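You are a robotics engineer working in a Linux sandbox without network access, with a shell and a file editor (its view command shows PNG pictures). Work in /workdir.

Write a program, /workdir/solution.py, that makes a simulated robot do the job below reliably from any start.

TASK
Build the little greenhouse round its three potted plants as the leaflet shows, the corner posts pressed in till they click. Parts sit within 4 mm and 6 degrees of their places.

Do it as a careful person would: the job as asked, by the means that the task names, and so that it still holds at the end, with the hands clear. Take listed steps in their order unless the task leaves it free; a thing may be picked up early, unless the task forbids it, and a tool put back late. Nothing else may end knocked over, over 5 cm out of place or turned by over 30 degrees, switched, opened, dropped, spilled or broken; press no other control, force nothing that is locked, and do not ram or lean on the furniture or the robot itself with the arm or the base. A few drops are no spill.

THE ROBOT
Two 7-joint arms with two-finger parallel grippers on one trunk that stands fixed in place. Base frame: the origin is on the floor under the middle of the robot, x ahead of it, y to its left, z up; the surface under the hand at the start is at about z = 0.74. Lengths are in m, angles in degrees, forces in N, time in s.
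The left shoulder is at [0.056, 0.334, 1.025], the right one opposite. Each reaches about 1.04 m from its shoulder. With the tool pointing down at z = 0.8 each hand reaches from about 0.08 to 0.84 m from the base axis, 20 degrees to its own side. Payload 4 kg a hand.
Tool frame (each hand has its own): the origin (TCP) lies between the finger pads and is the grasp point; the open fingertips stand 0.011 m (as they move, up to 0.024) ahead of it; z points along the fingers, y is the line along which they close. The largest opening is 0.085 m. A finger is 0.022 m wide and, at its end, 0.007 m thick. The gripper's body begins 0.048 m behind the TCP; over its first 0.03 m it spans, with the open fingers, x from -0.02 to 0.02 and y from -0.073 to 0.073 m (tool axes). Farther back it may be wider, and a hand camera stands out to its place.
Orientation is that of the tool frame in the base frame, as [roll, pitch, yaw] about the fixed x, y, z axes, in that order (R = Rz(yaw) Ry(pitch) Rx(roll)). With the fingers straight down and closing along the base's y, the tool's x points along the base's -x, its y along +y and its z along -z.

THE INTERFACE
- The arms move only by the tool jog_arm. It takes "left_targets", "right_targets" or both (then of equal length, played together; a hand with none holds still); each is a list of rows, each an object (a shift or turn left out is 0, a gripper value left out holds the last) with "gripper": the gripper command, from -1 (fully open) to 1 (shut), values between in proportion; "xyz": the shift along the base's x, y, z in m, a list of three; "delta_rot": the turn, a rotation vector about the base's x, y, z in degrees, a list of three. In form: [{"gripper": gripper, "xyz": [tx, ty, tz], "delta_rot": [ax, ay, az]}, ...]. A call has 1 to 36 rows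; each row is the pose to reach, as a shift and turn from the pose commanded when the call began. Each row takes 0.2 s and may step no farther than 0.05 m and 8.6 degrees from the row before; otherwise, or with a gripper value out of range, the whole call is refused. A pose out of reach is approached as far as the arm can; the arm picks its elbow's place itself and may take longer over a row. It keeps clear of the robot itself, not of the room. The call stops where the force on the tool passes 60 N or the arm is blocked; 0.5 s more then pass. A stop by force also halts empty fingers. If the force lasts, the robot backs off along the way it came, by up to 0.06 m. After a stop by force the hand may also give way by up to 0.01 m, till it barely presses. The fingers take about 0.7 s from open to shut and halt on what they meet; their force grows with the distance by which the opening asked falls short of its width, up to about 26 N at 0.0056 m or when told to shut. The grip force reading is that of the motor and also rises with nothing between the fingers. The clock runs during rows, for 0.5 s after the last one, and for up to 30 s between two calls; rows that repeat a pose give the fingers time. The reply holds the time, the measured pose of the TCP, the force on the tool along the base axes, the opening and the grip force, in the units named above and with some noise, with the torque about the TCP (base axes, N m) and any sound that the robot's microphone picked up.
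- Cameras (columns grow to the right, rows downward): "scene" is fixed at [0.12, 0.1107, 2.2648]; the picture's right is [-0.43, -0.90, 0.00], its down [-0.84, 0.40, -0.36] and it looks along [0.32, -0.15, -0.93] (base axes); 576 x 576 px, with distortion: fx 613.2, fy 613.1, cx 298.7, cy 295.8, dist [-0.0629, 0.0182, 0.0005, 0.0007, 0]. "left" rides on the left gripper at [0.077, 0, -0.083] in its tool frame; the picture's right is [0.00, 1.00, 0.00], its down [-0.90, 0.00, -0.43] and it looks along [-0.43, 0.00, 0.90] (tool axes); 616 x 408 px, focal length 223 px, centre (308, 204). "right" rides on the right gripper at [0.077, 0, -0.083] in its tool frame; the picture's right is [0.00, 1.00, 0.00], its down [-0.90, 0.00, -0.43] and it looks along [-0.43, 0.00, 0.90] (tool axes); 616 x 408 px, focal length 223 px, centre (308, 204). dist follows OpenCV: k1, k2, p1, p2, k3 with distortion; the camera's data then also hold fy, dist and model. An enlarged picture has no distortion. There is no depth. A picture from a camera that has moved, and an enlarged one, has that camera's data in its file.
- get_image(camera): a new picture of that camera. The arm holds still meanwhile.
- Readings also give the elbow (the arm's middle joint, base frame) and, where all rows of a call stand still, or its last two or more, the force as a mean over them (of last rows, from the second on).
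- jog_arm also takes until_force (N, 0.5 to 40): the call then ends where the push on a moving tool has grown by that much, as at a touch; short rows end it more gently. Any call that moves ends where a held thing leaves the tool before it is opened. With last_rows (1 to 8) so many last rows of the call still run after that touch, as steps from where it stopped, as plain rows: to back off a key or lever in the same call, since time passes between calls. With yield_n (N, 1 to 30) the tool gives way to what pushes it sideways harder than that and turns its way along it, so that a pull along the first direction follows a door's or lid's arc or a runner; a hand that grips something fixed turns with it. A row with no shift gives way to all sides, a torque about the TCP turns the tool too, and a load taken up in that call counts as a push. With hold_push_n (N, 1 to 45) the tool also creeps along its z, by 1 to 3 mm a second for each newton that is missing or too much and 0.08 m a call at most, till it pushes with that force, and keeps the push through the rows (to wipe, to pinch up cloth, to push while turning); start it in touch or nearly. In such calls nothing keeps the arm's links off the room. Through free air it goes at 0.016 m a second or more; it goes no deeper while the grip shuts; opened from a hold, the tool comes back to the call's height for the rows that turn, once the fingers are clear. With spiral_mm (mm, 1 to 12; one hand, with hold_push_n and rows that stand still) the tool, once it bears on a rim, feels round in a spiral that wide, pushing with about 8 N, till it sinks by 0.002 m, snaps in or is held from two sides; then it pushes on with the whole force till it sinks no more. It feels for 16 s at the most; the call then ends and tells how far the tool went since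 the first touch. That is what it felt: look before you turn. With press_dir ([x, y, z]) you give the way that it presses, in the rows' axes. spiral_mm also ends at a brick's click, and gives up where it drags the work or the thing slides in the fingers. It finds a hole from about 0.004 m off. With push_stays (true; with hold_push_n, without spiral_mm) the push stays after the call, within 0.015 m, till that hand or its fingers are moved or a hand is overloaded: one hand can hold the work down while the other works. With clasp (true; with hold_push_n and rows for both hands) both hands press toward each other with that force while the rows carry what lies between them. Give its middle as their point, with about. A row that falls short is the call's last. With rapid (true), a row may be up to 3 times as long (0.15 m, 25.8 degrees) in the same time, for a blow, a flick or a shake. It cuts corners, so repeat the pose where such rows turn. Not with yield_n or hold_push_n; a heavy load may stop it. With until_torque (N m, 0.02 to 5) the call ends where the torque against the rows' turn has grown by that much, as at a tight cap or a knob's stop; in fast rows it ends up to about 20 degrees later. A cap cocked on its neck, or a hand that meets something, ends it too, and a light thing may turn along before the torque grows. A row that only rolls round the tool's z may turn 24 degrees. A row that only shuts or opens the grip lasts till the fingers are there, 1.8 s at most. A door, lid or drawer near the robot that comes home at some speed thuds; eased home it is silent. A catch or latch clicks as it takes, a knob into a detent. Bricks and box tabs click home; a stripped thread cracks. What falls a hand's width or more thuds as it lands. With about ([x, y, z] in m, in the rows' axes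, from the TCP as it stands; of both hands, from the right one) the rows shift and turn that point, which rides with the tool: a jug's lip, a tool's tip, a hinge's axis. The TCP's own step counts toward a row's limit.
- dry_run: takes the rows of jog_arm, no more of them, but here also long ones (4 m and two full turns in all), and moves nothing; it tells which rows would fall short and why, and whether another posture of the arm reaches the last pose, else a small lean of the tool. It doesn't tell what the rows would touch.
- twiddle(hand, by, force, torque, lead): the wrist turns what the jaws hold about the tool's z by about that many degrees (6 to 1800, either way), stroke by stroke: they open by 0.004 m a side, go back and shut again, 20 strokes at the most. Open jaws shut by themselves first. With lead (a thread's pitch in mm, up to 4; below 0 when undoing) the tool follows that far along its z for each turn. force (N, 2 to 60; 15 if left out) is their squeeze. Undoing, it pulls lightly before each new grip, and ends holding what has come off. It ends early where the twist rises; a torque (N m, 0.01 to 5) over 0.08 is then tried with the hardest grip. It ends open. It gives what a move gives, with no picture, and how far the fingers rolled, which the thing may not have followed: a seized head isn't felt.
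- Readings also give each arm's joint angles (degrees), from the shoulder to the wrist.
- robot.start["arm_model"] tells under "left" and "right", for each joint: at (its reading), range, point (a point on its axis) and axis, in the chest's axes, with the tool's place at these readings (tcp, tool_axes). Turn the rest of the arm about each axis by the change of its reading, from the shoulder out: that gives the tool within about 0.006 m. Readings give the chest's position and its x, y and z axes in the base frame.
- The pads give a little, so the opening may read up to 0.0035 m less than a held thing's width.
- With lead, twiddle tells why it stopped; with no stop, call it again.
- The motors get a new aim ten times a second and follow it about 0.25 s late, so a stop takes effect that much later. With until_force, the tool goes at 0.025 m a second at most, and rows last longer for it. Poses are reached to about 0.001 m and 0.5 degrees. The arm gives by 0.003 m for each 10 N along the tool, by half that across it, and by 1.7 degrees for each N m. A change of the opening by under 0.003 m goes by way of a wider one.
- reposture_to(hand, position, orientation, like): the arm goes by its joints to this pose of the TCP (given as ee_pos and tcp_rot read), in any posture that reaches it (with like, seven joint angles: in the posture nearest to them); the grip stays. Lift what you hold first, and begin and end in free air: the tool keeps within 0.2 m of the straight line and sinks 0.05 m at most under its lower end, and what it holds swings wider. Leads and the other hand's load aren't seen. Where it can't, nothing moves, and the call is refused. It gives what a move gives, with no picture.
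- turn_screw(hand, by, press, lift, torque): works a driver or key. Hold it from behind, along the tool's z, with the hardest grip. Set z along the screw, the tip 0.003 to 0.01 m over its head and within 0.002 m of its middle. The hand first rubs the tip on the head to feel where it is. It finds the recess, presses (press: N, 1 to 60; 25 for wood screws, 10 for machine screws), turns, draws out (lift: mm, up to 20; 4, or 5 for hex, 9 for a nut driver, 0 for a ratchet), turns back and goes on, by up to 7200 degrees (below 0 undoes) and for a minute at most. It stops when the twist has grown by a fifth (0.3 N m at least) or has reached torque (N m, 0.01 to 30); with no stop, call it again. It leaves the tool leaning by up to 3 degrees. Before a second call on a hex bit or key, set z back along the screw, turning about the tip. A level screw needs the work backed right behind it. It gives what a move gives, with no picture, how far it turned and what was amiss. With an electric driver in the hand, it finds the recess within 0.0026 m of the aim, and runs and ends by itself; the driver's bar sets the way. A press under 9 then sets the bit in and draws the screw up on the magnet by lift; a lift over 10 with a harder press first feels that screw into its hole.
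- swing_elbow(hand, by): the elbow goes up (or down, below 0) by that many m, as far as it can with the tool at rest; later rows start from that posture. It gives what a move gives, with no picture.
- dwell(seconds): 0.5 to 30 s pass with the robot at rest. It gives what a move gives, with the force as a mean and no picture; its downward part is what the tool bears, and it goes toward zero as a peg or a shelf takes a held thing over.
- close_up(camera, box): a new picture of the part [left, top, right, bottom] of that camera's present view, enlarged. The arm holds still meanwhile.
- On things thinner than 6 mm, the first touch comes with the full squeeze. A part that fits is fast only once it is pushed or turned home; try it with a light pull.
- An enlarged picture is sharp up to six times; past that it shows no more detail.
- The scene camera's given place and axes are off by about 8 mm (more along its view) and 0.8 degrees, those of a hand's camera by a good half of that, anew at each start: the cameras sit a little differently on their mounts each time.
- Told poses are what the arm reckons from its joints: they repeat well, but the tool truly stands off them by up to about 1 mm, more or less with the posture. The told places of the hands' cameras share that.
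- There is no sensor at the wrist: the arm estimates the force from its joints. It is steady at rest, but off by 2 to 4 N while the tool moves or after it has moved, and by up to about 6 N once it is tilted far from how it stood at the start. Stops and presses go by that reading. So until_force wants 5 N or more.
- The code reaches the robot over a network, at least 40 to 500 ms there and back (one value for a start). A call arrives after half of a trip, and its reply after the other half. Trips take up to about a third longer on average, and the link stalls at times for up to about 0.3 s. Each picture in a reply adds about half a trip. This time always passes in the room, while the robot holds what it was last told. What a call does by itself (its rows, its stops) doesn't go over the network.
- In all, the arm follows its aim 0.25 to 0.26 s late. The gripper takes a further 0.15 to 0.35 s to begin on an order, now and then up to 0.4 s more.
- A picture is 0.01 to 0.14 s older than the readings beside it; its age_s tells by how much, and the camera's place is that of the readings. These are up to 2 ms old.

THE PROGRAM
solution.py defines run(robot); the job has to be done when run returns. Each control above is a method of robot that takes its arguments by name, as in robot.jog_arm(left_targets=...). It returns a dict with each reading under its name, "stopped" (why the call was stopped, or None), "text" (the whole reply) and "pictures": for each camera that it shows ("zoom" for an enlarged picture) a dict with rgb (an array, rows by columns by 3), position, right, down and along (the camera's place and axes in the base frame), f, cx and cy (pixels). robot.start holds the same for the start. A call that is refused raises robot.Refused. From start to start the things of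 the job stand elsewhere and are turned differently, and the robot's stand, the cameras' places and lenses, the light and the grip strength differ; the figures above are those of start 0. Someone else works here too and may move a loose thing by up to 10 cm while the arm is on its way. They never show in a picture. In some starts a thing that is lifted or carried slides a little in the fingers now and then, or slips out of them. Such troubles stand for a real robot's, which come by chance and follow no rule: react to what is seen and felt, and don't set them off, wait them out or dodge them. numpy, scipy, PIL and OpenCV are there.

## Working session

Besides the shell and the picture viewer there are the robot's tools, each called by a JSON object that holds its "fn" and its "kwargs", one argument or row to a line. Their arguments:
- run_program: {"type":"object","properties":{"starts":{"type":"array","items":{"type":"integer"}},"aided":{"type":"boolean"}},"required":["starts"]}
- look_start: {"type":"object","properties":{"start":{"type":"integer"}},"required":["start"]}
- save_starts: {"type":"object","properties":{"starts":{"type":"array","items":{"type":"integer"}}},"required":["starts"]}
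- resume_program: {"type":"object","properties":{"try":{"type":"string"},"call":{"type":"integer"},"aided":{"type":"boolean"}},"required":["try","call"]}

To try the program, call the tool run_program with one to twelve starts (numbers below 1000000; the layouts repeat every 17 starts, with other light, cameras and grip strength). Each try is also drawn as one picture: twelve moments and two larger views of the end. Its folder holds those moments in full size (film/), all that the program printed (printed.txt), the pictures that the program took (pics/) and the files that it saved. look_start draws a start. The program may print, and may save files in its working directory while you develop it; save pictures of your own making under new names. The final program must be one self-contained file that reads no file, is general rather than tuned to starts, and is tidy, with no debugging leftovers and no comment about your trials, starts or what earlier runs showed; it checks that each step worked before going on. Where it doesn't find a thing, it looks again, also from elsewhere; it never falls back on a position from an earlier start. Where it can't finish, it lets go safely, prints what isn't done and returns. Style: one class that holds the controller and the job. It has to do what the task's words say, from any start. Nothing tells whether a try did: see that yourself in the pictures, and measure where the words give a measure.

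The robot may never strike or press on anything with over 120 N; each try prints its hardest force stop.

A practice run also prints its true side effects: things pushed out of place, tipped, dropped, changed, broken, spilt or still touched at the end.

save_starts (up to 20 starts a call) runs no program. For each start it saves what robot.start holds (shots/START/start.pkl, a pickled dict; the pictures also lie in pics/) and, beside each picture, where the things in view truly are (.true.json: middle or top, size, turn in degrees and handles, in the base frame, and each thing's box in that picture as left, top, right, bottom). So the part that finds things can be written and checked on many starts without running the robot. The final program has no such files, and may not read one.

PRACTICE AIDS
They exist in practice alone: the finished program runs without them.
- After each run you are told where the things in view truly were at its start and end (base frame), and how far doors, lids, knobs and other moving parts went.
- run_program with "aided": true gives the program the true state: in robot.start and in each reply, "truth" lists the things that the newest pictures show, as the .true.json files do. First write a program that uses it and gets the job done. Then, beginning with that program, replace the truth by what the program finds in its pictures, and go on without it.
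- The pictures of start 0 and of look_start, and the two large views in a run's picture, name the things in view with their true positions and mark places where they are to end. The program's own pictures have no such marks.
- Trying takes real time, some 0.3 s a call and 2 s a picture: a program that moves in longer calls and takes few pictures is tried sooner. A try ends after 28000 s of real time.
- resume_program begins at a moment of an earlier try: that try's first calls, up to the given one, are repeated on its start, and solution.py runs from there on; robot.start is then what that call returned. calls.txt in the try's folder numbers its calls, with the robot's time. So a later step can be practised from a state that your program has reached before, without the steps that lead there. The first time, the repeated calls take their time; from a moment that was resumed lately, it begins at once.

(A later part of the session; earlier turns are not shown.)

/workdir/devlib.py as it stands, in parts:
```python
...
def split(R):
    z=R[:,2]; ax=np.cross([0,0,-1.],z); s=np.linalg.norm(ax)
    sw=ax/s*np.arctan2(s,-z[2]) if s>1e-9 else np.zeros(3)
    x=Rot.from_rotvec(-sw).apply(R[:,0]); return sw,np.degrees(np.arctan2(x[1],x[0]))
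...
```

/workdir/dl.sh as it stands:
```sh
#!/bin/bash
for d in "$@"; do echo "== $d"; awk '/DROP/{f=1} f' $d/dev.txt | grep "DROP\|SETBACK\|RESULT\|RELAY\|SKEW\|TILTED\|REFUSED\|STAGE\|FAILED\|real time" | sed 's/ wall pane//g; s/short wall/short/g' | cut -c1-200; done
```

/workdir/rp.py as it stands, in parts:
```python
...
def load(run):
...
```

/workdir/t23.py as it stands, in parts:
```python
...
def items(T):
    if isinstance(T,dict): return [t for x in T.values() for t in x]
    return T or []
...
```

```bash
cd /workdir; sed -n 431,863p src/e_job.py
```

```text
        order = min(permutations(names, len(pots)),
                    key=lambda order: sum(np.sum((pot.shade - PLANTS[name]) ** 2) for pot, name in zip(pots, order)))
        for pot, name in zip(pots, order):
            pot.plant = name

    # ------------------------------------------------------------ planning

    def seat_pose(self, seat):
        return next(part.pose for part in self.parts if part.kind == seat.on) @ seat.place

    def crowding(self, tool, gaps, part, place):
        """How near the gripper, open and shut, comes to anything with the part at this place: 0 when well clear."""
        opened, shut = (gripper_model(gap) for gap in gaps)
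        points = carry(tool, opened.skin)
        fingers = opened.skin[:, 2] > -0.02
        floor = carry(place, self.shapes[part.kind].corners)[:, 2].min()
        if gaps[1] < 4 * MM and tilt(place) % 170 > 10:    # a finger may go under a thin edge
            floor = min(floor, self.table + 0.007)
        lacks = [floor + 2 * MM - points[fingers, 2].min(), self.wall + 0.015 - points[:, 1].min(),
                 0.4 * (self.table + 0.025 - points[~fingers, 2].min()),    # the boards and their pegs
                 0.2 * ((points @ (1, 0, -0.3)).max() + 0.3 * self.table - self.base.pose[0, 3] - 0.17)]    # the leaflet
        for other in self.parts:
            shape, there = self.shapes[other.kind], place if other is part else other.pose
            checks = [(opened, back, 1.5 if other is part else 6) for back in (0, 0.04)]
            for model, back, margin in checks + [(shut, 0, 2)] * (other is not part):
                lacks.append(margin * MM - room_between(shape, model, inverse(there) @ tool @ shift(z=-back)))
        return (max(0, *lacks) / (1.2 * MM)) ** 2

    def easiest(self, hand, grasp, gaps, part, place, limit):
        """Of the turns that leave a part the same, the one in which it is handled best there; with its cost."""
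        arm, best, options = self.hands[hand].arm, (limit, None), []
        for twin in twins(part.kind) if limit > 0 else []:
            tool = place @ twin @ grasp
            cost = max(strain(arm, there) for there in (tool, tool @ HOVER, shift(z=0.13) @ tool))
            lean, yaw = tilt(tool @ DOWN), swing_and_yaw(tool)[1]
            options.append((cost + (lean / 45) ** 2 + (lean / 55) ** 6 + (yaw / 150) ** 2, twin))
        for cost, twin in sorted(options, key=lambda option: option[0]):
            if cost < best[0]:
                cost += self.crowding(place @ twin @ grasp, gaps, part, place @ twin)
                best = min(best, (cost, twin), key=lambda option: option[0])
        return best

    def taking(self, hand, way, part, place, limit):
        """The cost of taking a part from a place in some way, and the part's pose for it; None if over the limit."""
        grasp = way.swing @ way.grasp
        failures = sum(tried.hand == hand and close(tried.way.swing @ tried.way.grasp, grasp, 0.015, 14)
                       for tried in self.attempts)
        price = way.cost + (5 * max(0, failures - 1) if way.swing is LEVEL else 12 * failures)
        cost, twin = self.easiest(hand, grasp, (way.gap, way.width), part, place, limit - price)
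        return None if twin is None else Record(cost=price + cost, way=way, place=place @ twin)

    def leaving(self, hand, way, part, place, limit):
        """The same for letting go of it at a place. A grip far from its middle costs more."""
        price = abs(way.pivot[0]) / (6 * MM)
        cost, twin = self.easiest(hand, way.grasp, (way.leave, way.width), part, place, limit - price)
        return None if twin is None else Record(cost=price + cost, way=way, place=place @ twin)

    def transfer(self, part, start, end, limit):
        """The easiest way, under a limit of cost, to bring a part from one pose to another; else None."""
        best, toppled = None, bool(tilt(start) > 10)
        options = ways(part.kind, toppled) + scoops(part.kind) * (toppled and part.kind in WALL_PANES)
        for way, hand in product(options, self.hands):
            take = self.taking(hand, way, part, start, limit - abs(way.pivot[0]) / (6 * MM))
            leave = take and self.leaving(hand, way, part, end, limit - take.cost)
            if leave:
                limit = take.cost + leave.cost
                best = Record(cost=limit, part=part, hand=hand, way=way, start=take.place, end=leave.place, relay=None)
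        return best

    def meeting(self, part, grips):
        """Where in the air both hands can best hold a part at once, with the cost. grips: each one's grasp and opening."""
        (left, left_gap), (right, right_gap) = grips["left"], grips["right"]
        across = left[:3, 2] - right[:3, 2]
        rooms = (room_between(gripper_model(left_gap), gripper_model(right_gap),
                              shift(z=back) @ inverse(left) @ right @ shift(z=-other_back))
                 for back, other_back in ((0, 0), (0.04, 0), (0, 0.04)))
        if np.linalg.norm(across) < 1.1 or any(room < 8 * MM for room in rooms):
            return np.inf, None
        sideways = unit(np.cross(across, (0.6, 0.48, 0.64)))
        facing = pose(rotation=[sideways, -unit(across), np.cross(unit(across), sideways)])
        options = []
        for angle in range(0, 360, 20):
            place = shift(0.56, 0, self.table + 0.36) @ turn("y", angle) @ facing @ pose(-(left + right)[:3, 3] / 2)
            options.append((sum(max(strain(self.hands[hand].arm, there, 112) for there in (tool, tool @ HOVER))
                                + (tilt(tool @ DOWN) / 70) ** 4 + (swing_and_yaw(tool)[1] / 140) ** 4
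                                for hand, tool in (("left", place @ left), ("right", place @ right))), place))
        return min(options, key=lambda option: option[0])

    def relay(self, part, site, limit):
        """The easiest way, under a limit, to pick up a toppled part by an edge and pass it to the other hand for a site."""
        best, endings = None, {}
        for hand in self.hands:
            leaves = (self.leaving(hand, way, part, site, 12 - way.cost) for way in ways(part.kind, False))
            endings[OTHER[hand]] = [(RELAY_COST + leave.way.cost + leave.cost, leave) for leave in leaves if leave]
        for way, hand in product(scoops(part.kind), self.hands):
            take = self.taking(hand, way, part, part.pose, limit - min([cost for cost, _ in endings[hand]], default=limit))
            for (cost, leave), twin in product(endings[hand] if take else [], twins(part.kind)):
                if take.cost + cost < limit:
                    grips = {hand: (way.grasp, way.leave), OTHER[hand]: (twin @ leave.way.grasp, leave.way.gap)}
                    effort, place = self.meeting(part, grips)
                    if take.cost + cost + effort < limit:
                        limit = take.cost + cost + effort
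                        best = Record(cost=limit, part=part, hand=hand, way=way, start=take.place, end=leave.place,
                                      relay=Record(place=place, twin=twin, way=leave.way))
        return best

    def stages(self, part):
        """Poses on the free table before the base in which a part can be laid down as it lies now."""
        shape = self.shapes[part.kind]
        for side, yaw in product((0, 0.05, -0.05, 0.1, -0.1), range(0, 360, 45)):
            turned = turn("z", yaw) @ pose(rotation=part.pose[:3, :3])
            corners = carry(turned, shape.corners)
            middle = (corners.min(axis=0) + corners.max(axis=0)) / 2
            place = self.base.pose[:3, 3] + (-0.15, side, 0) - middle
            place[2] = self.table - corners[:, 2].min()
            points = carry(pose(place) @ turned, shape.skin)
            inside = (np.abs(carry(inverse(self.base.pose), points)[:, :2] - (0, -0.15)) < (0.155, 0.07)).all()
            if inside and all(distance(body, carry(inverse(there), points)).min() > 0.015
                              for body, there in self.bodies(part)):
                yield pose(place) @ turned

    def loose(self, seat):
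        return [part for part in self.parts if part.kind == seat.kind and part.plant == seat.plant and not part.placed]

    def route(self, parts, site):
        """The next transfer that brings one of these parts toward a site: straight there, or to where it is handier."""
        best, limit = None, 2 * HOPELESS
        for part in parts:
            direct = self.transfer(part, part.pose, site, min(limit, HOPELESS))
            if tilt(part.pose) > 10:
                direct = self.relay(part, site, direct.cost if direct else min(limit, HOPELESS + RELAY_COST)) or direct
            if direct:
                best, limit, direct.final = direct, direct.cost, True
        for part in parts:
            for stage in self.stages(part) if limit > DETOUR_COST and part.kind not in WALL_PANES else []:
                first = self.transfer(part, part.pose, stage, min(limit - DETOUR_COST, HOPELESS))
                second = first and self.transfer(part, stage, site, min(limit - DETOUR_COST - first.cost, HOPELESS - 5))
                if second:
                    best, limit, first.final = first, DETOUR_COST + first.cost + second.cost, False
        return best

    def plan(self, seat):
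        """The next transfer toward filling a seat. A part that has fallen onto the base goes first."""
        loose, site = self.loose(seat), self.seat_pose(seat)
        if not loose:
            raise Setback("it was not found")
        on_base = [part for part in loose for there in [inverse(self.base.pose) @ part.pose]
                   if (np.abs(carry(there, self.shapes[part.kind].corners)[:, :2]) < (0.125, 0.08)).all(axis=1).any()]
        best = self.route(on_base, site) or self.route(loose, site)
        if not best:
            raise Setback("no hand can take it to its place")
        return best

    # ------------------------------------------------------------ taking and placing

    def measure(self, part, views, sigma, yaws=(0,)):
        """Brings a part's pose up to date from close pictures."""
        fits = [self.fit(part, part.pose @ turn("z", yaw), views, sigma) for yaw in yaws]
        fit = max(fits, key=lambda fit: fit.agreement)
        if fit.quality < 0.35:
            raise Setback("it is not where it was expected")
        part.pose = fit.pose

    def examine(self, part):
        """Settles from close by which way round a part lies, and forgets it if it is not there."""
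        corners = self.shapes[part.kind].corners
        middle = pose((corners.min(axis=0) + corners.max(axis=0)) / 2)
        spot = pose((part.pose @ middle)[:3, 3])
        away = 0.12 + 1.3 * (self.skyline(spot, spot) - self.table)
        views = self.look_round(spot[:3, 3], carry(part.pose, corners), 0.03, away, 0.45)
        guesses = [part.pose @ middle @ turn(*other) @ inverse(middle) for other in [("x", 0), *KINDS[part.kind].alike]]
        sigma = spread(4, 5, 5, 4, 3, 15 if part.kind == "post" else 3)
        fit = max((self.fit(part, guess, views, sigma) for guess in guesses), key=lambda fit: fit.agreement)
        part.pose, part.examined = fit.pose, True
        if fit.quality < 0.5:
            self.parts = [other for other in self.parts if other is not part]

    def beside(self, hand, tool):
        """A pose a little to one side of this one, the easier for the arm."""
        return min((tool @ shift(y=way * ASIDE) for way in (1, -1)), key=lambda side: strain(self.hands[hand].arm, side))

    def reach_for(self, hand, part, way, doubt):
        """Finds a part from close by and brings the open fingers round it. doubt: how far off its pose may be."""
        state, grasp = self.hands[hand], way.swing @ way.grasp
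        self.travel(hand, self.beside(hand, part.pose @ grasp @ HOVER), way.gap, then=part.pose @ grasp)
        first = self.look_at(hand, part, 0.025)
        self.measure(part, [first], own_axes(part.pose, doubt), range(-30, 46, 15) if part.kind == "post" else (0,))
        self.move(hand, part.pose @ grasp @ HOVER, part.pose @ grasp @ shift(z=-0.065))
        if self.feel(hand, part.pose @ grasp, 0.005):
            if not close(state.goal, part.pose @ grasp, 4 * MM, 3):
                raise Setback("the fingers met something on their way to it")
            grasp = inverse(part.pose) @ shift(z=MM) @ state.goal
        second, sigma = self.look_at(hand, part), spread(1.5, 1.5, 1.5, 1, 1, 2)
        seen_first = part.pose
        self.measure(part, [second], sigma)
        if close(seen_first, part.pose, 2.5 * MM, 5):
            with suppress(Setback):
                self.measure(part, [first, second], sigma)
        self.move(hand, part.pose @ grasp, stride=0.005)

    def grip(self, hand, part, way):
        """Shuts the fingers on a part, which they draw to their middle."""
        state = self.hands[hand]
        self.jog(hand, [state.goal], gap=0)
        hold = inverse(self.tool(hand)) @ part.pose @ way.swing
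        state.load, state.way, state.hold, self.sounds = part, way, shift(y=-carry(hold, way.pivot)[1]) @ hold, ""

    def gripped(self, hand, skew=0.0):
        """Whether the opening is the width of the load. If not, it is askew, jammed or not alone."""
        return -2.4 < (self.gap(hand) - self.hands[hand].way.width) / MM < 1.2 + 20 * np.tan(skew)

    def take(self, hand, part, way):
        """Grips a loose part and lifts it."""
        state, skew = self.hands[hand], np.linalg.norm(rotvec(way.swing[:3, :3]))
        self.reach_for(hand, part, way, spread(4, 4, 3, 1.5, 1.5, 8 if part.kind == "post" else 3))
        self.grip(hand, part, way)
        state.origins, low = [part.pose @ way.swing], state.goal
        if self.gripped(hand, skew):
            if not self.move(hand, shift(z=0.03 + 0.07 * np.sin(skew)) @ low, stride=0.006) and self.gripped(hand):
                return
        if self.holding(hand):
            self.feel(hand, low, 0.005)
            self.jog(hand, [state.goal] * 2, gap=way.gap)
            state.load = None
        raise Setback("it did not come up cleanly in the fingers")

    def hand_over(self, hand, relay):
        """Passes the part in a hand to the other one."""
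        giver, part, taker = self.hands[hand], self.hands[hand].load, OTHER[hand]
        self.travel(hand, relay.place @ inverse(giver.hold))
        part.pose, free, gap = giver.goal @ giver.hold @ relay.twin, taker, relay.way.gap
        try:
            self.reach_for(taker, part, relay.way, spread(4, 4, 4, 3, 3, 3))
            self.grip(taker, part, relay.way)
            if not self.gripped(taker):
                raise Setback("the other hand did not get hold of it")
            self.hands[taker].origins, free, gap = [], hand, giver.way.leave
        finally:
            state = self.hands[free]
            self.jog(free, [state.goal] * 2, gap=gap)
            state.load = None
            self.move(free, state.goal @ HOVER, stride=0.012)
            self.travel(free, state.parked)

    def measure_hold(self, views):
        """Finds how the part lies in the fingers, in which it may have slid or turned."""
        state, part = self.hands[views[0].hand], self.hands[views[0].hand].load
        if not self.holding(views[0].hand):
            raise Setback("it slipped out of the fingers")
        pivot = pose(state.way.pivot)
        shape, guess = merge([(self.shapes[part.kind], inverse(pivot))]), part.pose @ pivot
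        play, swing = KINDS[part.kind].play
        sigma = np.hypot(own_axes(state.hold, spread(play, 0.4, play, 0.4, swing, 0.4)),
                         own_axes(guess, spread(0, 0, 2.5, *((1.5, 1.5, 3) if part.kind == "roof pane" else (0, 0, 0)))))
        fit = likeliest([fit_pose(shape, shift(z=-slide * MM) @ guess, views, sigma, self.bodies(part))
                         for slide in (0, 5, 10, 15, 20, 25, -6)])
        if fit.quality < 0.35:
            raise Setback("it has shifted in the fingers")
        part.pose = fit.pose @ inverse(pivot)
        state.hold = inverse(views[0].tool) @ part.pose

    def sight(self, hand, seat, points):
        """Pictures of points at a seat, and the motion from where the seat is thought to be to where they show it."""
        views = [self.look(name, points, 0.03) for name in (hand, OTHER[hand])[:1 + (seat.kind in EDGE_ON)]]
        support = next(other for other in self.parts if other.kind == seat.on)
        fixed = [support] + [other for other in self.parts if other.placed and other.kind == "post" and seat.on == "base"]
        site = merge([(self.shapes[other.kind], inverse(support.pose) @ other.pose) for other in fixed])
        seen = []
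        for view, sigma in zip(views, (spread(1, 1, 0.7, 0.15, 0.15, 0.3), spread(2, 2, 2, 0.15, 0.15, 0.3))):
            fit = fit_pose(site, support.pose, [view], sigma, self.bodies(*fixed))
            if fit.quality < 0.25 and not seen:
                raise Setback("its seat could not be seen")
            seen.append(fit.pose if fit.quality > 0.3 else support.pose)
            view.camera = seen[0] @ inverse(seen[-1]) @ view.camera    # so that both cameras agree on the seat
        return views, seen[0] @ inverse(support.pose)

    def aim(self, hand, seat, place):
        """Looks at the part in the hand and at its seat. Gives the tool's pose that brings them together."""
        state, part = self.hands[hand], self.hands[hand].load
        part.pose, corners = state.goal @ state.hold, self.shapes[part.kind].corners
        views, error = self.sight(hand, seat, np.vstack([carry(part.pose, corners), carry(place, corners)]))
        part.pose = views[0].tool @ state.hold
        self.measure_hold(views)
        return error @ place @ inverse(state.hold)

    def press(self, hand, home, kind):
        """Lowers the part in the hand into its seat. Says whether it went home."""
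        entry = KINDS[kind].entry
        for force in (8, 16, 26) if kind == "post" else (8, 13):
            self.move(hand, shift(z=-(force + 4) * MM) @ home, stride=0.0025, until_force=force)
            short = (self.tool(hand) - home)[2, 3] / MM
            done = "snap" in self.sounds if kind == "post" else short < 3.5
            if done or (force > 8 and short > 0.65 * entry):
                break
        return done

    def relieve(self, hand):
        """Takes the downward push off the tool."""
        goal = self.hands[hand].goal
        if (self.tool(hand) - goal)[2, 3] > 0.5 * MM:
            self.move(hand, shift(z=(self.tool(hand) - goal)[2, 3]) @ goal)

    def put(self, hand, seat, place):
        """Carries the part in the hand to its seat and sets it in."""
        state, above = self.hands[hand], shift(z=(KINDS[seat.kind].entry + 8) * MM)
        home = place @ inverse(state.hold)
        self.travel(hand, shift(z=SLIDE) @ above @ home, then=home)
        if seat.kind in EDGE_ON:
            self.watch(OTHER[hand])
        for _ in range(3):
            for _ in range(3):
                home, before = self.aim(hand, seat, place), state.goal
                self.move(hand, above @ home)
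                if close(before, state.goal, 1.5 * MM, 1):
                    break
            if self.press(hand, home, seat.kind):
                return self.relieve(hand)
            place = shift(*(self.tool(hand) - home)[:2, 3]) @ place    # a chamfer pushes it toward its seat
            self.move(hand, above @ home, stride=0.01)
        raise Setback("it did not go into its seat")

    def set_down(self, hand, place):
        """Lowers the part in the hand at a place till it rests, and lets go."""
        part, there = self.hands[hand].load, place @ inverse(self.hands[hand].hold)
        self.travel(hand, shift(z=0.02 + SLIDE) @ there, then=there)
        self.feel(hand, shift(z=-0.015) @ there, 0.0025)
        self.relieve(hand)
        self.release(hand)
        part.pose = place

    def release(self, hand):
        """Opens the fingers and takes them up and away."""
        state, part = self.hands[hand], self.hands[hand].load
        self.jog(hand, [state.goal] * 2, gap=state.way.leave)
        part.pose, state.load = self.tool(hand) @ state.hold, None
        self.move(hand, shift(z=0.06) @ state.goal, stride=0.012)

    def inspect(self, hand, seat, part, place):
        """Checks that a part which has been let go sits in its place, and no higher."""
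        self.move(hand, self.beside(hand, self.hands[hand].goal @ shift(z=-0.03)))
        part.pose, corners = place, self.shapes[part.kind].corners
        views, error = self.sight(hand, seat, carry(place, corners))
        place, middle = error @ place, pose(corners.mean(axis=0))
        fit = likeliest([self.fit(part, shift(z=rise * MM) @ place, views, spread(2, 2, 2, 2, 2, 2)) for rise in (0, 7)])
        part.pose = fit.pose
        if fit.quality < 0.35 or not close(place @ middle, fit.pose @ middle, 4 * MM, 5):
            raise Setback("it does not sit right")

    # ------------------------------------------------------------ the job

    def advance(self, seat):
        """Makes the next transfer toward filling a seat."""
        for part in self.loose(seat):
            doubtful = part.kind == "cap" or (self.fall and tilt(part.pose) > 20)    # from afar their sides look alike
            if doubtful and not part.examined:
                self.examine(part)
        plan = self.plan(seat)
        self.attempts.append(plan)
        hand, part = plan.hand, plan.part
        part.pose = plan.start
        self.take(hand, part, plan.way)
        if not plan.final:
            return self.set_down(hand, plan.end)
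        if plan.relay:
            self.hand_over(hand, plan.relay)
            hand = OTHER[hand]
        self.put(hand, seat, plan.end)
        self.release(hand)
        if part.kind != "post":    # a post has clicked
            self.inspect(hand, seat, part, plan.end)
        self.settle(seat, part, plan.end)

    def settle(self, seat, part, place):
        part.pose, part.placed, seat.part, self.attempts = place, True, part, []

    def holding(self, hand):
        return self.hands[hand].load is not None and self.gap(hand) > 0.5 * MM

    def put_away(self, hand):
        """Sets down what a hand holds: where it came from, else on the free table; failing that, lowers it where it is."""
        state, part = self.hands[hand], self.hands[hand].load
        part.pose = state.goal @ state.hold
        for place in [*state.origins, *self.stages(part)][:3]:
            with suppress(Setback):
                if self.holding(hand):
                    self.set_down(hand, place)
        if self.holding(hand):
            self.feel(hand, shift(z=self.table - state.goal[2, 3]) @ state.goal, 0.005)
            self.relieve(hand)

    def recover(self, seat):
        """After a setback: puts away what a hand still holds and brings both hands up, empty."""
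        for hand, state in self.hands.items():
            if self.holding(hand):
                self.put_away(hand)
            if state.load:
                part, spot = state.load, np.r_[state.goal[:2, 3], self.table]
                self.release(hand)
                site = self.seat_pose(seat)
                if part.kind == "post" and "snap" in self.sounds and np.linalg.norm((part.pose - site)[:2, 3]) < 0.03:
                    self.settle(seat, part, site)    # it fell into its socket and clicked
                else:
                    self.fall = Record(kind=part.kind, spot=spot, site=site)
            if state.goal[2, 3] < self.table + 0.2:
                self.move(hand, state.goal @ shift(z=-0.07), stride=0.012)

    def build(self):
        """Fills the seats in the leaflet's order, looking over the table anew after each setback."""
        surveyed = False
        for seat in self.seats:
            setbacks = 0
            while not seat.part and setbacks < PATIENCE:
                try:
                    if not surveyed:
                        self.survey()
                        surveyed = True
                    self.advance(seat)
                except (Setback, self.robot.Refused) as setback:
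                    print(f"{seat.name}: {setback}")
                    setbacks, surveyed = setbacks + 1, False
                    with suppress(self.robot.Refused):
                        self.recover(seat)
            if not seat.part:
                break
        for hand, state in self.hands.items():
            with suppress(Setback, self.robot.Refused):
                self.travel(hand, state.parked)
        undone = [seat.name for seat in self.seats if not seat.part]
        print("Not done: " + ", ".join(undone) if undone else "The greenhouse is built.")


def run(robot):
    Greenhouse(robot).build()
```

```bash
cd /workdir; cat droptail2.txt; cat devtail.py; ./dl.sh runs/037_start400 runs/037_start406
```

```text
class Dropper(Dev):
    """drops parts once on their way, and goes on past seats that fail"""
    def jog(s,hand,rows,gap=None,**o):
        k=getattr(s,'drop',None)
        if k is None or not s.hands[hand].load or len(rows)<6: return super().jog(hand,rows,gap,**o)
        k=max(3,min(33,int(k*len(rows)))); dprint('DROP at row',k,'of',len(rows))
        s.drop=None; st=s.hands[hand]; rows=(rows+rows[-1:]*3)[:k+3]
        g=1-2*(s.gap(hand)+.008)/.085
        T=[{"xyz":(r-st.goal)[:3,3].tolist(),"gripper":1.0 if i<k-2 else g,"delta_rot":(rotvec(r[:3,:3]@st.goal[:3,:3].T)/DEG).tolist()} for i,r in enumerate(rows)]
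        s.reading=s.robot.jog_arm(**{hand+'_targets':T}); st.gap=0
        s.reading=s.robot.jog_arm(**{hand+'_targets':[{"gripper":1.0}]*3}); st.goal=s.tool(hand)
        return True
    def put(s,hand,seat,place):
        if any(seat is x for x in s.todo):
            s.todo=[x for x in s.todo if x is not seat]; s.drop=s.rng.uniform(.15,.8)
        super().put(hand,seat,place)
    def survey(s):
        super().survey()
        L=[r.get('truth') or [] for n,k,r in s.robot.log[-30:] if isinstance(r,dict)]
        T={tuple(t['centre']):t for l in L for t in l if t['name'] in _K and t['tilt']>8}
        dprint('TILTED',[(t['name'][:10],t['centre'],t['tilt']) for t in T.values()],'FOUND',[(p.kind,carry(p.pose,s.shapes[p.kind].corners.mean(0)).round(3).tolist(),round(tilt(p.pose))) for p in s.parts if not p.placed and tilt(p.pose)>8])
    def overviews(s):
        s.V=super().overviews(); return s.V
    def look_round(s,spot,points,margin,away,lenience):
        V=super().look_round(spot,points,margin,away,lenience)
        if not lenience: s.robot.cases.append(dict(who='drop',kind=s.fall.kind,guess=pose(spot),fall=s.fall,calls=[v.call for v in s.V+V],others=[(p.kind,p.pose,p.placed) for p in s.parts],mounts={h:(x.mount,x.gain) for h,x in s.hands.items()}))
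        return V
    def build(s):
        s.rng=np.random.default_rng(int(s.robot.start['pictures']['scene']['rgb'].sum()))
        s.todo=[s.seats[i] for i in WHICH(s.rng)]; surveyed=False
        for seat in s.seats:
            setbacks=0
            if not s.todo and not getattr(s,'open',0): break
            s.open=any(seat is x for x in s.todo)
            while not seat.part and setbacks<4:
                try:
                    if not surveyed: s.survey(); surveyed=True
                    s.advance(seat)
                except (Setback,s.robot.Refused) as e:
                    setbacks+=1; surveyed=False; s.recover(seat)
            if s.open or not seat.part: print(seat.name,'ok' if seat.part else 'LOST',setbacks); dprint('RESULT',seat.name,bool(seat.part),setbacks)
            s.open=0
            if not seat.part and seat.kind not in('pot',*WALL_PANES): break
import sys
def run(robot):
    robot=Rec(robot); robot.cases=[]
    try: Dropper(robot).build()
    finally: robot.save(); pickle.dump(robot.cases,open('cases.pkl','wb'))


# ---- dev
import pickle,time,builtins
_out=open('dev.txt','w')
def dprint(*a): builtins.print(*a,file=_out,flush=True)
class Rec:
    def __init__(s,robot): s._r=robot; s.start=robot.start; s.Refused=robot.Refused; s.log=[]; s.t0=time.time()
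    def __getattr__(s,name):
        def call(**kw):
            try: r=getattr(s._r,name)(**kw)
            except s.Refused as e: s.log.append((name,kw,str(e))); dprint('  REFUSED',name,e); raise
            s.log.append((name,kw,{**r,'pictures':{k:{a:b for a,b in p.items() if a!='rgb'} for k,p in r['pictures'].items()}}))
            x=[l for l in r['text'].split('\n') if not l.startswith(('left_','right_','chest','time_s')) and 'joints allow' not in l and 'stops so far' not in l] if name!='close_up' else []
            if x or name not in('jog_arm','close_up'): dprint(f'  #{len(s.log)} t={r.get("time_s")}',name,x)
            return r
        return call
    def save(s): pickle.dump((s.start,s.log),open('log.pkl','wb')); dprint('real time',round(time.time()-s.t0))
_K={'potted ruby houseleek':'pot','potted white ghost plant':'pot','potted golden sedum':'pot','long wall pane':'long pane','short wall pane':'short pane','roof frame':'frame','roof pane':'roof pane','ridge cap':'cap','corner post':'post','slate base':'base'}
np.set_printoptions(precision=1,suppress=True,linewidth=200)
_S=np.array([1000]*3+[57.3]*3)
_fit_pose=fit_pose
_fits=[]
def fit_pose(shape,guess,views,sigma,blockers=()):
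    f=_fit_pose(shape,guess,views,sigma,blockers); f.guess=guess; _fits.append(f); del _fits[:-12]; return f
class Dev(Greenhouse):
    def tag(s): return f'#{len(s.robot.log)} t={s.reading["time_s"]:.0f}'
    def find_wall(s): super().find_wall(); dprint(s.tag(),'survey wall',s.wall)
    def examine(s,part):
        before=part.pose
        try: super().examine(part)
        finally:
            n=len(s.robot.log); V=[i+1 for i in range(n) if s.robot.log[i][0]=='close_up'][-3:]
            s.robot.cases.append(dict(who='examine',kind=part.kind,guess=before,calls=V,others=[(p.kind,p.pose,p.placed) for p in s.parts if p is not part],mounts={h:(x.mount,x.gain) for h,x in s.hands.items()}))
            dprint(s.tag(),'survey examine',part.kind,[(round(tilt(f.pose)),round(f.quality*100),round(f.agreement*100)) for f in _fits[-1-len(KINDS[part.kind].alike):]],s.err(part,Record(truth=[t for i in V for t in s.robot.log[i-1][2].get('truth') or []])))
    def look(s,hand,points,margin=.015,lenience=.45):
        v=super().look(hand,points,margin,lenience); v.call=len(s.robot.log); v.truth=s.robot.log[-1][2].get('truth'); v.track=offset(s.hands[hand].goal,v.tool)*_S; return v
    def err(s,part,view):
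        T=view.truth or []
        if isinstance(T,dict): T=[t for x in T.values() for t in x]
        c=s.shapes[part.kind].corners; m=carry(part.pose,(c.min(0)+c.max(0))/2)
        t=min([t for t in T if _K.get(t['name'])==part.kind],key=lambda t:np.linalg.norm(m-t['centre']),default=None)
        if not t: return ''
        per=360/KINDS[part.kind].turns
        return f"err {(m-t['centre'])*1000} yaw {(heading(part.pose)-t['yaw']+per/2)%per-per/2 if part.kind!='pot' else 0:.1f} tilt {tilt(part.pose):.1f}/{t['tilt']}"
    def measure(s,part,views,sigma,yaws=(0,)):
        before=part.pose; who=sys._getframe(1).f_code.co_name
        s.robot.cases.append(dict(who=who,kind=part.kind,guess=before,sigma=sigma,yaws=yaws,calls=[v.call for v in views],others=[(p.kind,p.pose,p.placed) for p in s.parts if p is not part],mounts={h:(x.mount,x.gain) for h,x in s.hands.items()}))
        try: super().measure(part,views,sigma,yaws)
        finally: dprint(f'  {who} #{views[-1].call} n{len(views)} q {max(f.quality for f in _fits[-len(yaws):]):.2f} step {offset(before,part.pose)*_S} {s.err(part,views[-1])} track {views[-1].track}')
    def measure_hold(s,views):
        view=views[0]; st=s.hands[view.hand]; part=st.load; before=part.pose
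        for f in _fits[-len(views):]: dprint(f'    site q {f.quality:.2f} {offset(f.guess,f.pose)*_S}')
        s.robot.cases.append(dict(who='aim',kind=part.kind,guess=before,sigma=None,yaws=None,calls=[v.call for v in views],cameras=[v.camera for v in views],others=[(p.kind,p.pose,p.placed) for p in s.parts if p is not part],mounts={h:(x.mount,x.gain) for h,x in s.hands.items()}))
        try: super().measure_hold(views)
        finally: dprint(f'  aim #{view.call} n{len(views)} q {max(f.quality for f in _fits[-7:]):.2f} step {offset(before,part.pose)*_S} {s.err(part,view)} track {view.track} qs',[round(f.agreement*100) for f in _fits[-7:]])
    def plan(s,seat):
        p=super().plan(seat); dprint(f'{s.tag()} {seat.name}: {p.hand} cost {p.cost:.1f} lean {tilt(p.way.grasp@DOWN):.0f} yaw {swing_and_yaw(p.start@p.way.swing@p.way.grasp)[1]:.0f}>{swing_and_yaw(p.end@p.way.grasp)[1]:.0f}{f" SKEW {tilt(p.way.swing):.0f}" if tilt(p.way.swing)>1 else ""} from {p.start[:3,3]*1000} {"" if p.final else "STAGE"}'+(f' RELAY at {p.way.pivot*1000} tool {tilt(p.start@p.way.swing@p.way.grasp@DOWN):.0f}' if p.relay else '')); return p
    def hand_over(s,hand,relay):
        n=len(s.robot.log)
        try: super().hand_over(hand,relay)
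        finally:
            for i,(nm,k,r) in enumerate(s.robot.log[n:]):
                if nm!='close_up' and isinstance(r,dict): dprint('  HAND',n+i+1,nm,[(h[0],len(k.get(h+'_targets',[]))) for h in s.hands if h+'_targets' in k],[(r[h+'_finger_gap'],r[h+'_wrist_force'],np.round(r[h+'_joint angles']).astype(int).tolist()) for h in s.hands],r['stopped'])
    def take(s,hand,part,way):
        try: super().take(hand,part,way)
        finally:
            if tilt(way.swing)>1: dprint('  SCOOP',[(r[hand+'_finger_gap'],r[hand+'_wrist_force'],r['stopped']) for n,k,r in s.robot.log[-5:] if n=='jog_arm' and isinstance(r,dict)])
    def sight(s,hand,seat,points):
        s.seen=super().sight(hand,seat,points); return s.seen
    def inspect(s,hand,seat,part,place):
        try: super().inspect(hand,seat,part,place)
        finally:
            m=pose(s.shapes[part.kind].corners.mean(0)); V=s.seen[0]
            dprint(f'  inspect #{V[0].call} {part.kind} n{len(V)} q',[round(f.quality*100) for f in _fits[-2:]],'a',[round(f.agreement*100) for f in _fits[-2:]],'off',offset(s.seen[1]@place@m,part.pose@m)*_S,s.err(part,V[0]))
    def press(s,hand,home,kind):
        r=super().press(hand,home,kind); dprint(f'    rest {(s.tool(hand)-home)[:3,3]*1000} F {s.reading[hand+"_wrist_force"]} {s.sounds} {"" if r else "FAILED"}'); return r
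    def survey(s):
        super().survey(); dprint(s.tag(),'survey',' '.join(f'{p.kind}{(p.pose[:3,3]*1000).round().astype(int)}' for p in s.parts if not p.placed))
    def recover(s,seat): dprint(s.tag(),"SETBACK",sys.exc_info()[1]); super().recover(seat)
import sys
def run(robot):
    robot=Rec(robot); robot.cases=[]
    try: Dev(robot).build()
    finally: robot.save(); pickle.dump(robot.cases,open('cases.pkl','wb'))
== runs/037_start400
DROP at row 17 of 31
#231 t=383 SETBACK it slipped out of the fingers
TILTED [('short', [0.587, 0.133, 0.777], 54)] FOUND [('short pane', [0.588, 0.133, 0.776], 126)]
#284 t=481 right: right cost 14.9 lean 0 yaw 1>-0 SKEW 45 from [586.9 170.  748.8] 
RESULT right True 1
DROP at row 12 of 23
#329 t=566 SETBACK it slipped out of the fingers
TILTED [('short', [0.472, -0.134, 0.747], 93)] FOUND []
#371 t=624 SETBACK it was not found
TILTED [('short', [0.472, -0.134, 0.747], 93)] FOUND []
#415 t=702 SETBACK it was not found
TILTED [('short', [0.472, -0.134, 0.747], 93)] FOUND [('short pane', [0.442, -0.127, 0.792], 97)]
#468 t=821 SETBACK it was not found
RESULT left False 4
TILTED [('short', [0.472, -0.134, 0.747], 93)] FOUND []
DROP at row 23 of 42
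#522 t=920 SETBACK it slipped out of the fingers
#525 t=925 SETBACK the left arm was stopped on its way
#526 t=926 SETBACK the left arm was stopped on its way
#527 t=928 SETBACK the left arm was stopped on its way
RESULT far False 4
#528 t=930 SETBACK the left arm was stopped on its way
#529 t=931 SETBACK the left arm was stopped on its way
#530 t=932 SETBACK the left arm was stopped on its way
#531 t=933 SETBACK the left arm was stopped on its way
RESULT near False 4
#532 t=934 SETBACK the left arm was stopped on its way
#533 t=935 SETBACK the left arm was stopped on its way
#534 t=936 SETBACK the left arm was stopped on its way
#535 t=937 SETBACK the left arm was stopped on its way
RESULT roof frame False 4
real time 1288
== runs/037_start406
DROP at row 14 of 27
#231 t=412 SETBACK it slipped out of the fingers
TILTED [('short', [0.566, 0.344, 0.777], 88)] FOUND [('short pane', [0.565, 0.344, 0.775], 90)]
RESULT right True 1
#314 t=558 left: left cost 18.0 lean 15 yaw -28>0 SKEW 57 from [583.6 386.5 775.1] 
DROP at row 7 of 17
#326 t=587 SETBACK it slipped out of the fingers
TILTED [('short', [0.541, 0.216, 0.754], 102)] FOUND [('short pane', [0.541, 0.216, 0.752], 102)]
#379 t=688 left: right cost 20.3 lean 90 yaw 69>0 from [553.7 259.2 762.1]  RELAY at [43.   0.  26.2] tool 43
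#386 t=716 SETBACK the fingers met something on their way to it
TILTED [('short', [0.541, 0.216, 0.754], 102)] FOUND [('short pane', [0.541, 0.216, 0.752], 102)]
#436 t=805 left: right cost 22.7 lean 75 yaw 74>0 from [553.8 259.3 762.3]  RELAY at [43.   0.  26.2] tool 39
#443 t=834 SETBACK the fingers met something on their way to it
TILTED [('short', [0.541, 0.216, 0.754], 106)] FOUND [('short pane', [0.542, 0.216, 0.752], 104)]
#496 t=936 left: right cost 25.1 lean 105 yaw -107>0 from [528.2 173.5 740. ]  RELAY at [43.   0.  66.8] tool 45
#506 t=981 SETBACK the fingers met something on their way to it
RESULT left False 4
TILTED [('short', [0.542, 0.216, 0.754], 105)] FOUND [('short pane', [0.542, 0.216, 0.752], 75)]
DROP at row 31 of 46
#561 t=1088 SETBACK it slipped out of the fingers
#564 t=1092 SETBACK the left arm was stopped on its way
#565 t=1093 SETBACK the left arm was stopped on its way
#566 t=1095 SETBACK the left arm was stopped on its way
RESULT far False 4
#567 t=1096 SETBACK the left arm was stopped on its way
#568 t=1097 SETBACK the left arm was stopped on its way
#569 t=1098 SETBACK the left arm was stopped on its way
#570 t=1099 SETBACK the left arm was stopped on its way
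RESULT near False 4
#571 t=1100 SETBACK the left arm was stopped on its way
#572 t=1101 SETBACK the left arm was stopped on its way
#573 t=1102 SETBACK the left arm was stopped on its way
#574 t=1104 SETBACK the left arm was stopped on its way
RESULT roof frame False 4
real time 1482
```

```bash
cd /workdir; cat > t80.py <<'E'
import pickle,sys,numpy as np
s,L=pickle.load(open(f'runs/{sys.argv[1]}/log.pkl','rb'))
for i in range(int(sys.argv[2]),int(sys.argv[3])+1):
    n,k,r=L[i-1]
    h='left' if 'left_targets' in k else 'right'
    print('#',i,n,h,len(k.get(h+'_targets',[])),{a:b for a,b in k.items() if 'targets' not in a}, [np.round(k[h+'_targets'][j].get('xyz',0),3).tolist() for j in (0,-1)] if h+'_targets' in k else '')
    if isinstance(r,dict):
        print('   ',r['stopped'],r[h+'_ee_pos'],r[h+'_tcp_rot'],r[h+'_joint angles'],r[h+'_wrist_force'],r[h+'_finger_gap'])
        print('   ',[l[:400] for l in r['text'].split('\n') if not l.startswith(('left_','right_','chest','time_s'))])
    else: print(r)
E
python3 t80.py 037_start400 520 528; python3 t80.py 037_start406 560 566
```

```text
# 520 jog_arm left 6 {} [[0.0, 0.0, 0.005], [0.0, 0.0, 0.03]]
    None [0.6306, 0.2846, 0.856] [-178.4, -21.3, 87.8] [29.8, 51.9, 30.1, 70.0, -2.5, 66.7, -96.2] [-0.1, 1.0, -2.3] 0.003
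    ["left joints allow a turn about the tool's z of: [310.0, -110.0]"]
# 521 jog_arm left 26 {} [[0.0, 0.0, 0.034], [0.031, -0.184, 0.169]]
    None [0.6606, 0.1004, 1.025] [175.7, -1.2, -19.9] [18.8, 50.5, 0.5, 32.0, -4.8, 96.3, 0.8] [-4.6, 3.5, 0.6] 0.0107
    ["left joints allow a turn about the tool's z of: [180.0, -180.0]", 'heard: thud']
# 522 jog_arm left 3 {} [0, 0]
    None [0.6606, 0.1005, 1.0246] [175.6, -1.2, -19.8] [18.8, 50.5, 0.5, 32.1, -4.8, 96.3, 0.8] [-3.6, 3.1, 1.7] 0.0
    ["left joints allow a turn about the tool's z of: [180.0, -180.0]"]
# 523 jog_arm left 2 {} [[0.0, 0.0, 0.0], [0.0, 0.0, 0.0]]
    None [0.6606, 0.1005, 1.0246] [175.6, -1.2, -19.8] [18.8, 50.5, 0.5, 32.1, -4.8, 96.3, 0.8] [-3.8, 3.2, 1.2] 0.0129
    ["left joints allow a turn about the tool's z of: [180.0, -180.0]"]
# 524 jog_arm left 6 {} [[0.0, 0.0, 0.01], [0.0, 0.0, 0.06]]
    None [0.6608, 0.1005, 1.0848] [175.6, -1.4, -19.7] [18.7, 58.9, 0.8, 2.3, -5.7, 117.5, -1.2] [-1.9, -1.1, -2.3] 0.0129
    ["left joints allow a turn about the tool's z of: [170.0, -170.0]"]
# 525 jog_arm left 2 {} [[0.0, 0.0, 0.018], [0.0, 0.0, 0.035]]
    None [0.6596, 0.101, 1.0881] [175.6, -1.4, -19.7] [18.7, 59.1, 0.8, 1.1, -5.8, 118.3, -1.3] [-1.8, 1.9, -0.3] 0.0129
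    ['left hand out of reach, approached as far as the arm can: row 1 (row 1: joint 4, 6 at its end (1 is at the shoulder); short by 0.014 m and 0.0 degrees)', "left joints allow a turn about the tool's z of: [170.0, -170.0]"]
# 526 jog_arm left 1 {} [[0.0, 0.0, 0.032], [0.0, 0.0, 0.032]]
    None [0.6587, 0.1014, 1.0928] [175.6, -1.8, -19.7] [18.6, 57.8, 0.7, 3.2, -5.7, 117.2, -1.2] [-4.0, 1.3, 0.3] 0.0129
    ['left hand out of reach, approached as far as the arm can: row 1 (row 1: joint 4, 6 at its end (1 is at the shoulder); short by 0.027 m and 0.0 degrees)', "left joints allow a turn about the tool's z of: [170.0, -170.0]"]
# 527 jog_arm left 1 {} [[0.0, 0.0, 0.027], [0.0, 0.0, 0.027]]
    None [0.6587, 0.1013, 1.0942] [175.6, -1.9, -19.7] [18.6, 57.7, 0.7, 3.2, -5.7, 117.2, -1.2] [-3.6, 2.5, -0.1] 0.0129
    ['left hand out of reach, approached as far as the arm can: row 1 (row 1: joint 4, 6 at its end (1 is at the shoulder); short by 0.026 m and 0.0 degrees)', "left joints allow a turn about the tool's z of: [170.0, -170.0]"]
# 528 jog_arm left 1 {} [[0.0, 0.0, 0.025], [0.0, 0.0, 0.025]]
    None [0.6583, 0.1015, 1.0955] [175.6, -2.0, -19.7] [18.6, 58.2, 0.7, 1.7, -5.8, 118.1, -1.3] [-3.5, 2.8, 0.1] 0.0129
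    ['left hand out of reach, approached as far as the arm can: row 1 (row 1: joint 4, 6 at its end (1 is at the shoulder); short by 0.024 m and 0.0 degrees)', "left joints allow a turn about the tool's z of: [170.0, -170.0]"]
# 560 jog_arm left 34 {} [[0.0, 0.0, 0.033], [0.034, -0.235, 0.164]]
    None [0.7191, 0.1548, 1.0174] [166.6, -13.9, -44.5] [4.0, 57.5, -12.5, 22.6, -8.4, 96.7, 34.4] [0.0, -0.2, 0.5] 0.0109
    ["left joints allow a turn about the tool's z of: [140.0, -210.0]"]
# 561 jog_arm left 3 {} [0, 0]
    None [0.719, 0.1548, 1.017] [166.6, -13.8, -44.4] [4.0, 57.5, -12.5, 22.6, -8.4, 96.7, 34.4] [-0.3, -0.9, 0.9] 0.0
    ["left joints allow a turn about the tool's z of: [140.0, -210.0]"]
# 562 jog_arm left 2 {} [[0.0, 0.0, 0.0], [0.0, 0.0, 0.0]]
    None [0.719, 0.1549, 1.0171] [166.6, -13.8, -44.4] [4.0, 57.5, -12.5, 22.6, -8.4, 96.7, 34.4] [-0.4, -1.1, 0.9] 0.0129
    ["left joints allow a turn about the tool's z of: [140.0, -210.0]"]
# 563 jog_arm left 6 {} [[0.0, 0.0, 0.01], [0.0, 0.0, 0.06]]
    None [0.7174, 0.1551, 1.058] [166.7, -14.1, -44.4] [6.2, 63.5, -12.0, 1.1, -8.6, 111.4, 31.4] [0.4, -2.0, -0.3] 0.0129
    ['left hand out of reach, approached as far as the arm can: row 5 (row 5: joint 4 at its end (1 is at the shoulder); short by 0.009 m and 0.0 degrees)', "left joints allow a turn about the tool's z of: [140.0, -210.0]"]
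# 564 jog_arm left 5 {} [[0.0, 0.0, 0.03], [0.0, 0.0, 0.06]]
    None [0.7161, 0.1558, 1.0636] [166.8, -14.3, -44.4] [6.0, 62.8, -12.0, 1.7, -8.7, 111.3, 31.4] [-0.5, -2.2, 1.3] 0.0129
    ['left hand out of reach, approached as far as the arm can: row 1 (row 1: joint 4 at its end (1 is at the shoulder); short by 0.026 m and 0.0 degrees)', "left joints allow a turn about the tool's z of: [140.0, -200.0]"]
# 565 jog_arm left 4 {} [[0.0, 0.0, 0.027], [0.0, 0.0, 0.055]]
    None [0.7152, 0.1559, 1.0668] [166.9, -14.4, -44.4] [6.1, 62.7, -12.0, 1.1, -8.7, 111.8, 31.3] [0.0, -0.7, 0.3] 0.0129
    ['left hand out of reach, approached as far as the arm can: row 1 (row 1: joint 4 at its end (1 is at the shoulder); short by 0.023 m and 0.0 degrees)', "left joints allow a turn about the tool's z of: [140.0, -200.0]"]
# 566 jog_arm left 3 {} [[0.0, 0.0, 0.026], [0.0, 0.0, 0.051]]
    None [0.7152, 0.1557, 1.0707] [166.9, -14.8, -44.4] [5.9, 62.3, -12.2, 1.5, -8.9, 111.5, 31.3] [0.4, 0.0, 0.5] 0.0129
    ['left hand out of reach, approached as far as the arm can: row 1 (row 1: joint 4 at its end (1 is at the shoulder); short by 0.022 m and 0.0 degrees)', "left joints allow a turn about the tool's z of: [140.0, -200.0]"]
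```

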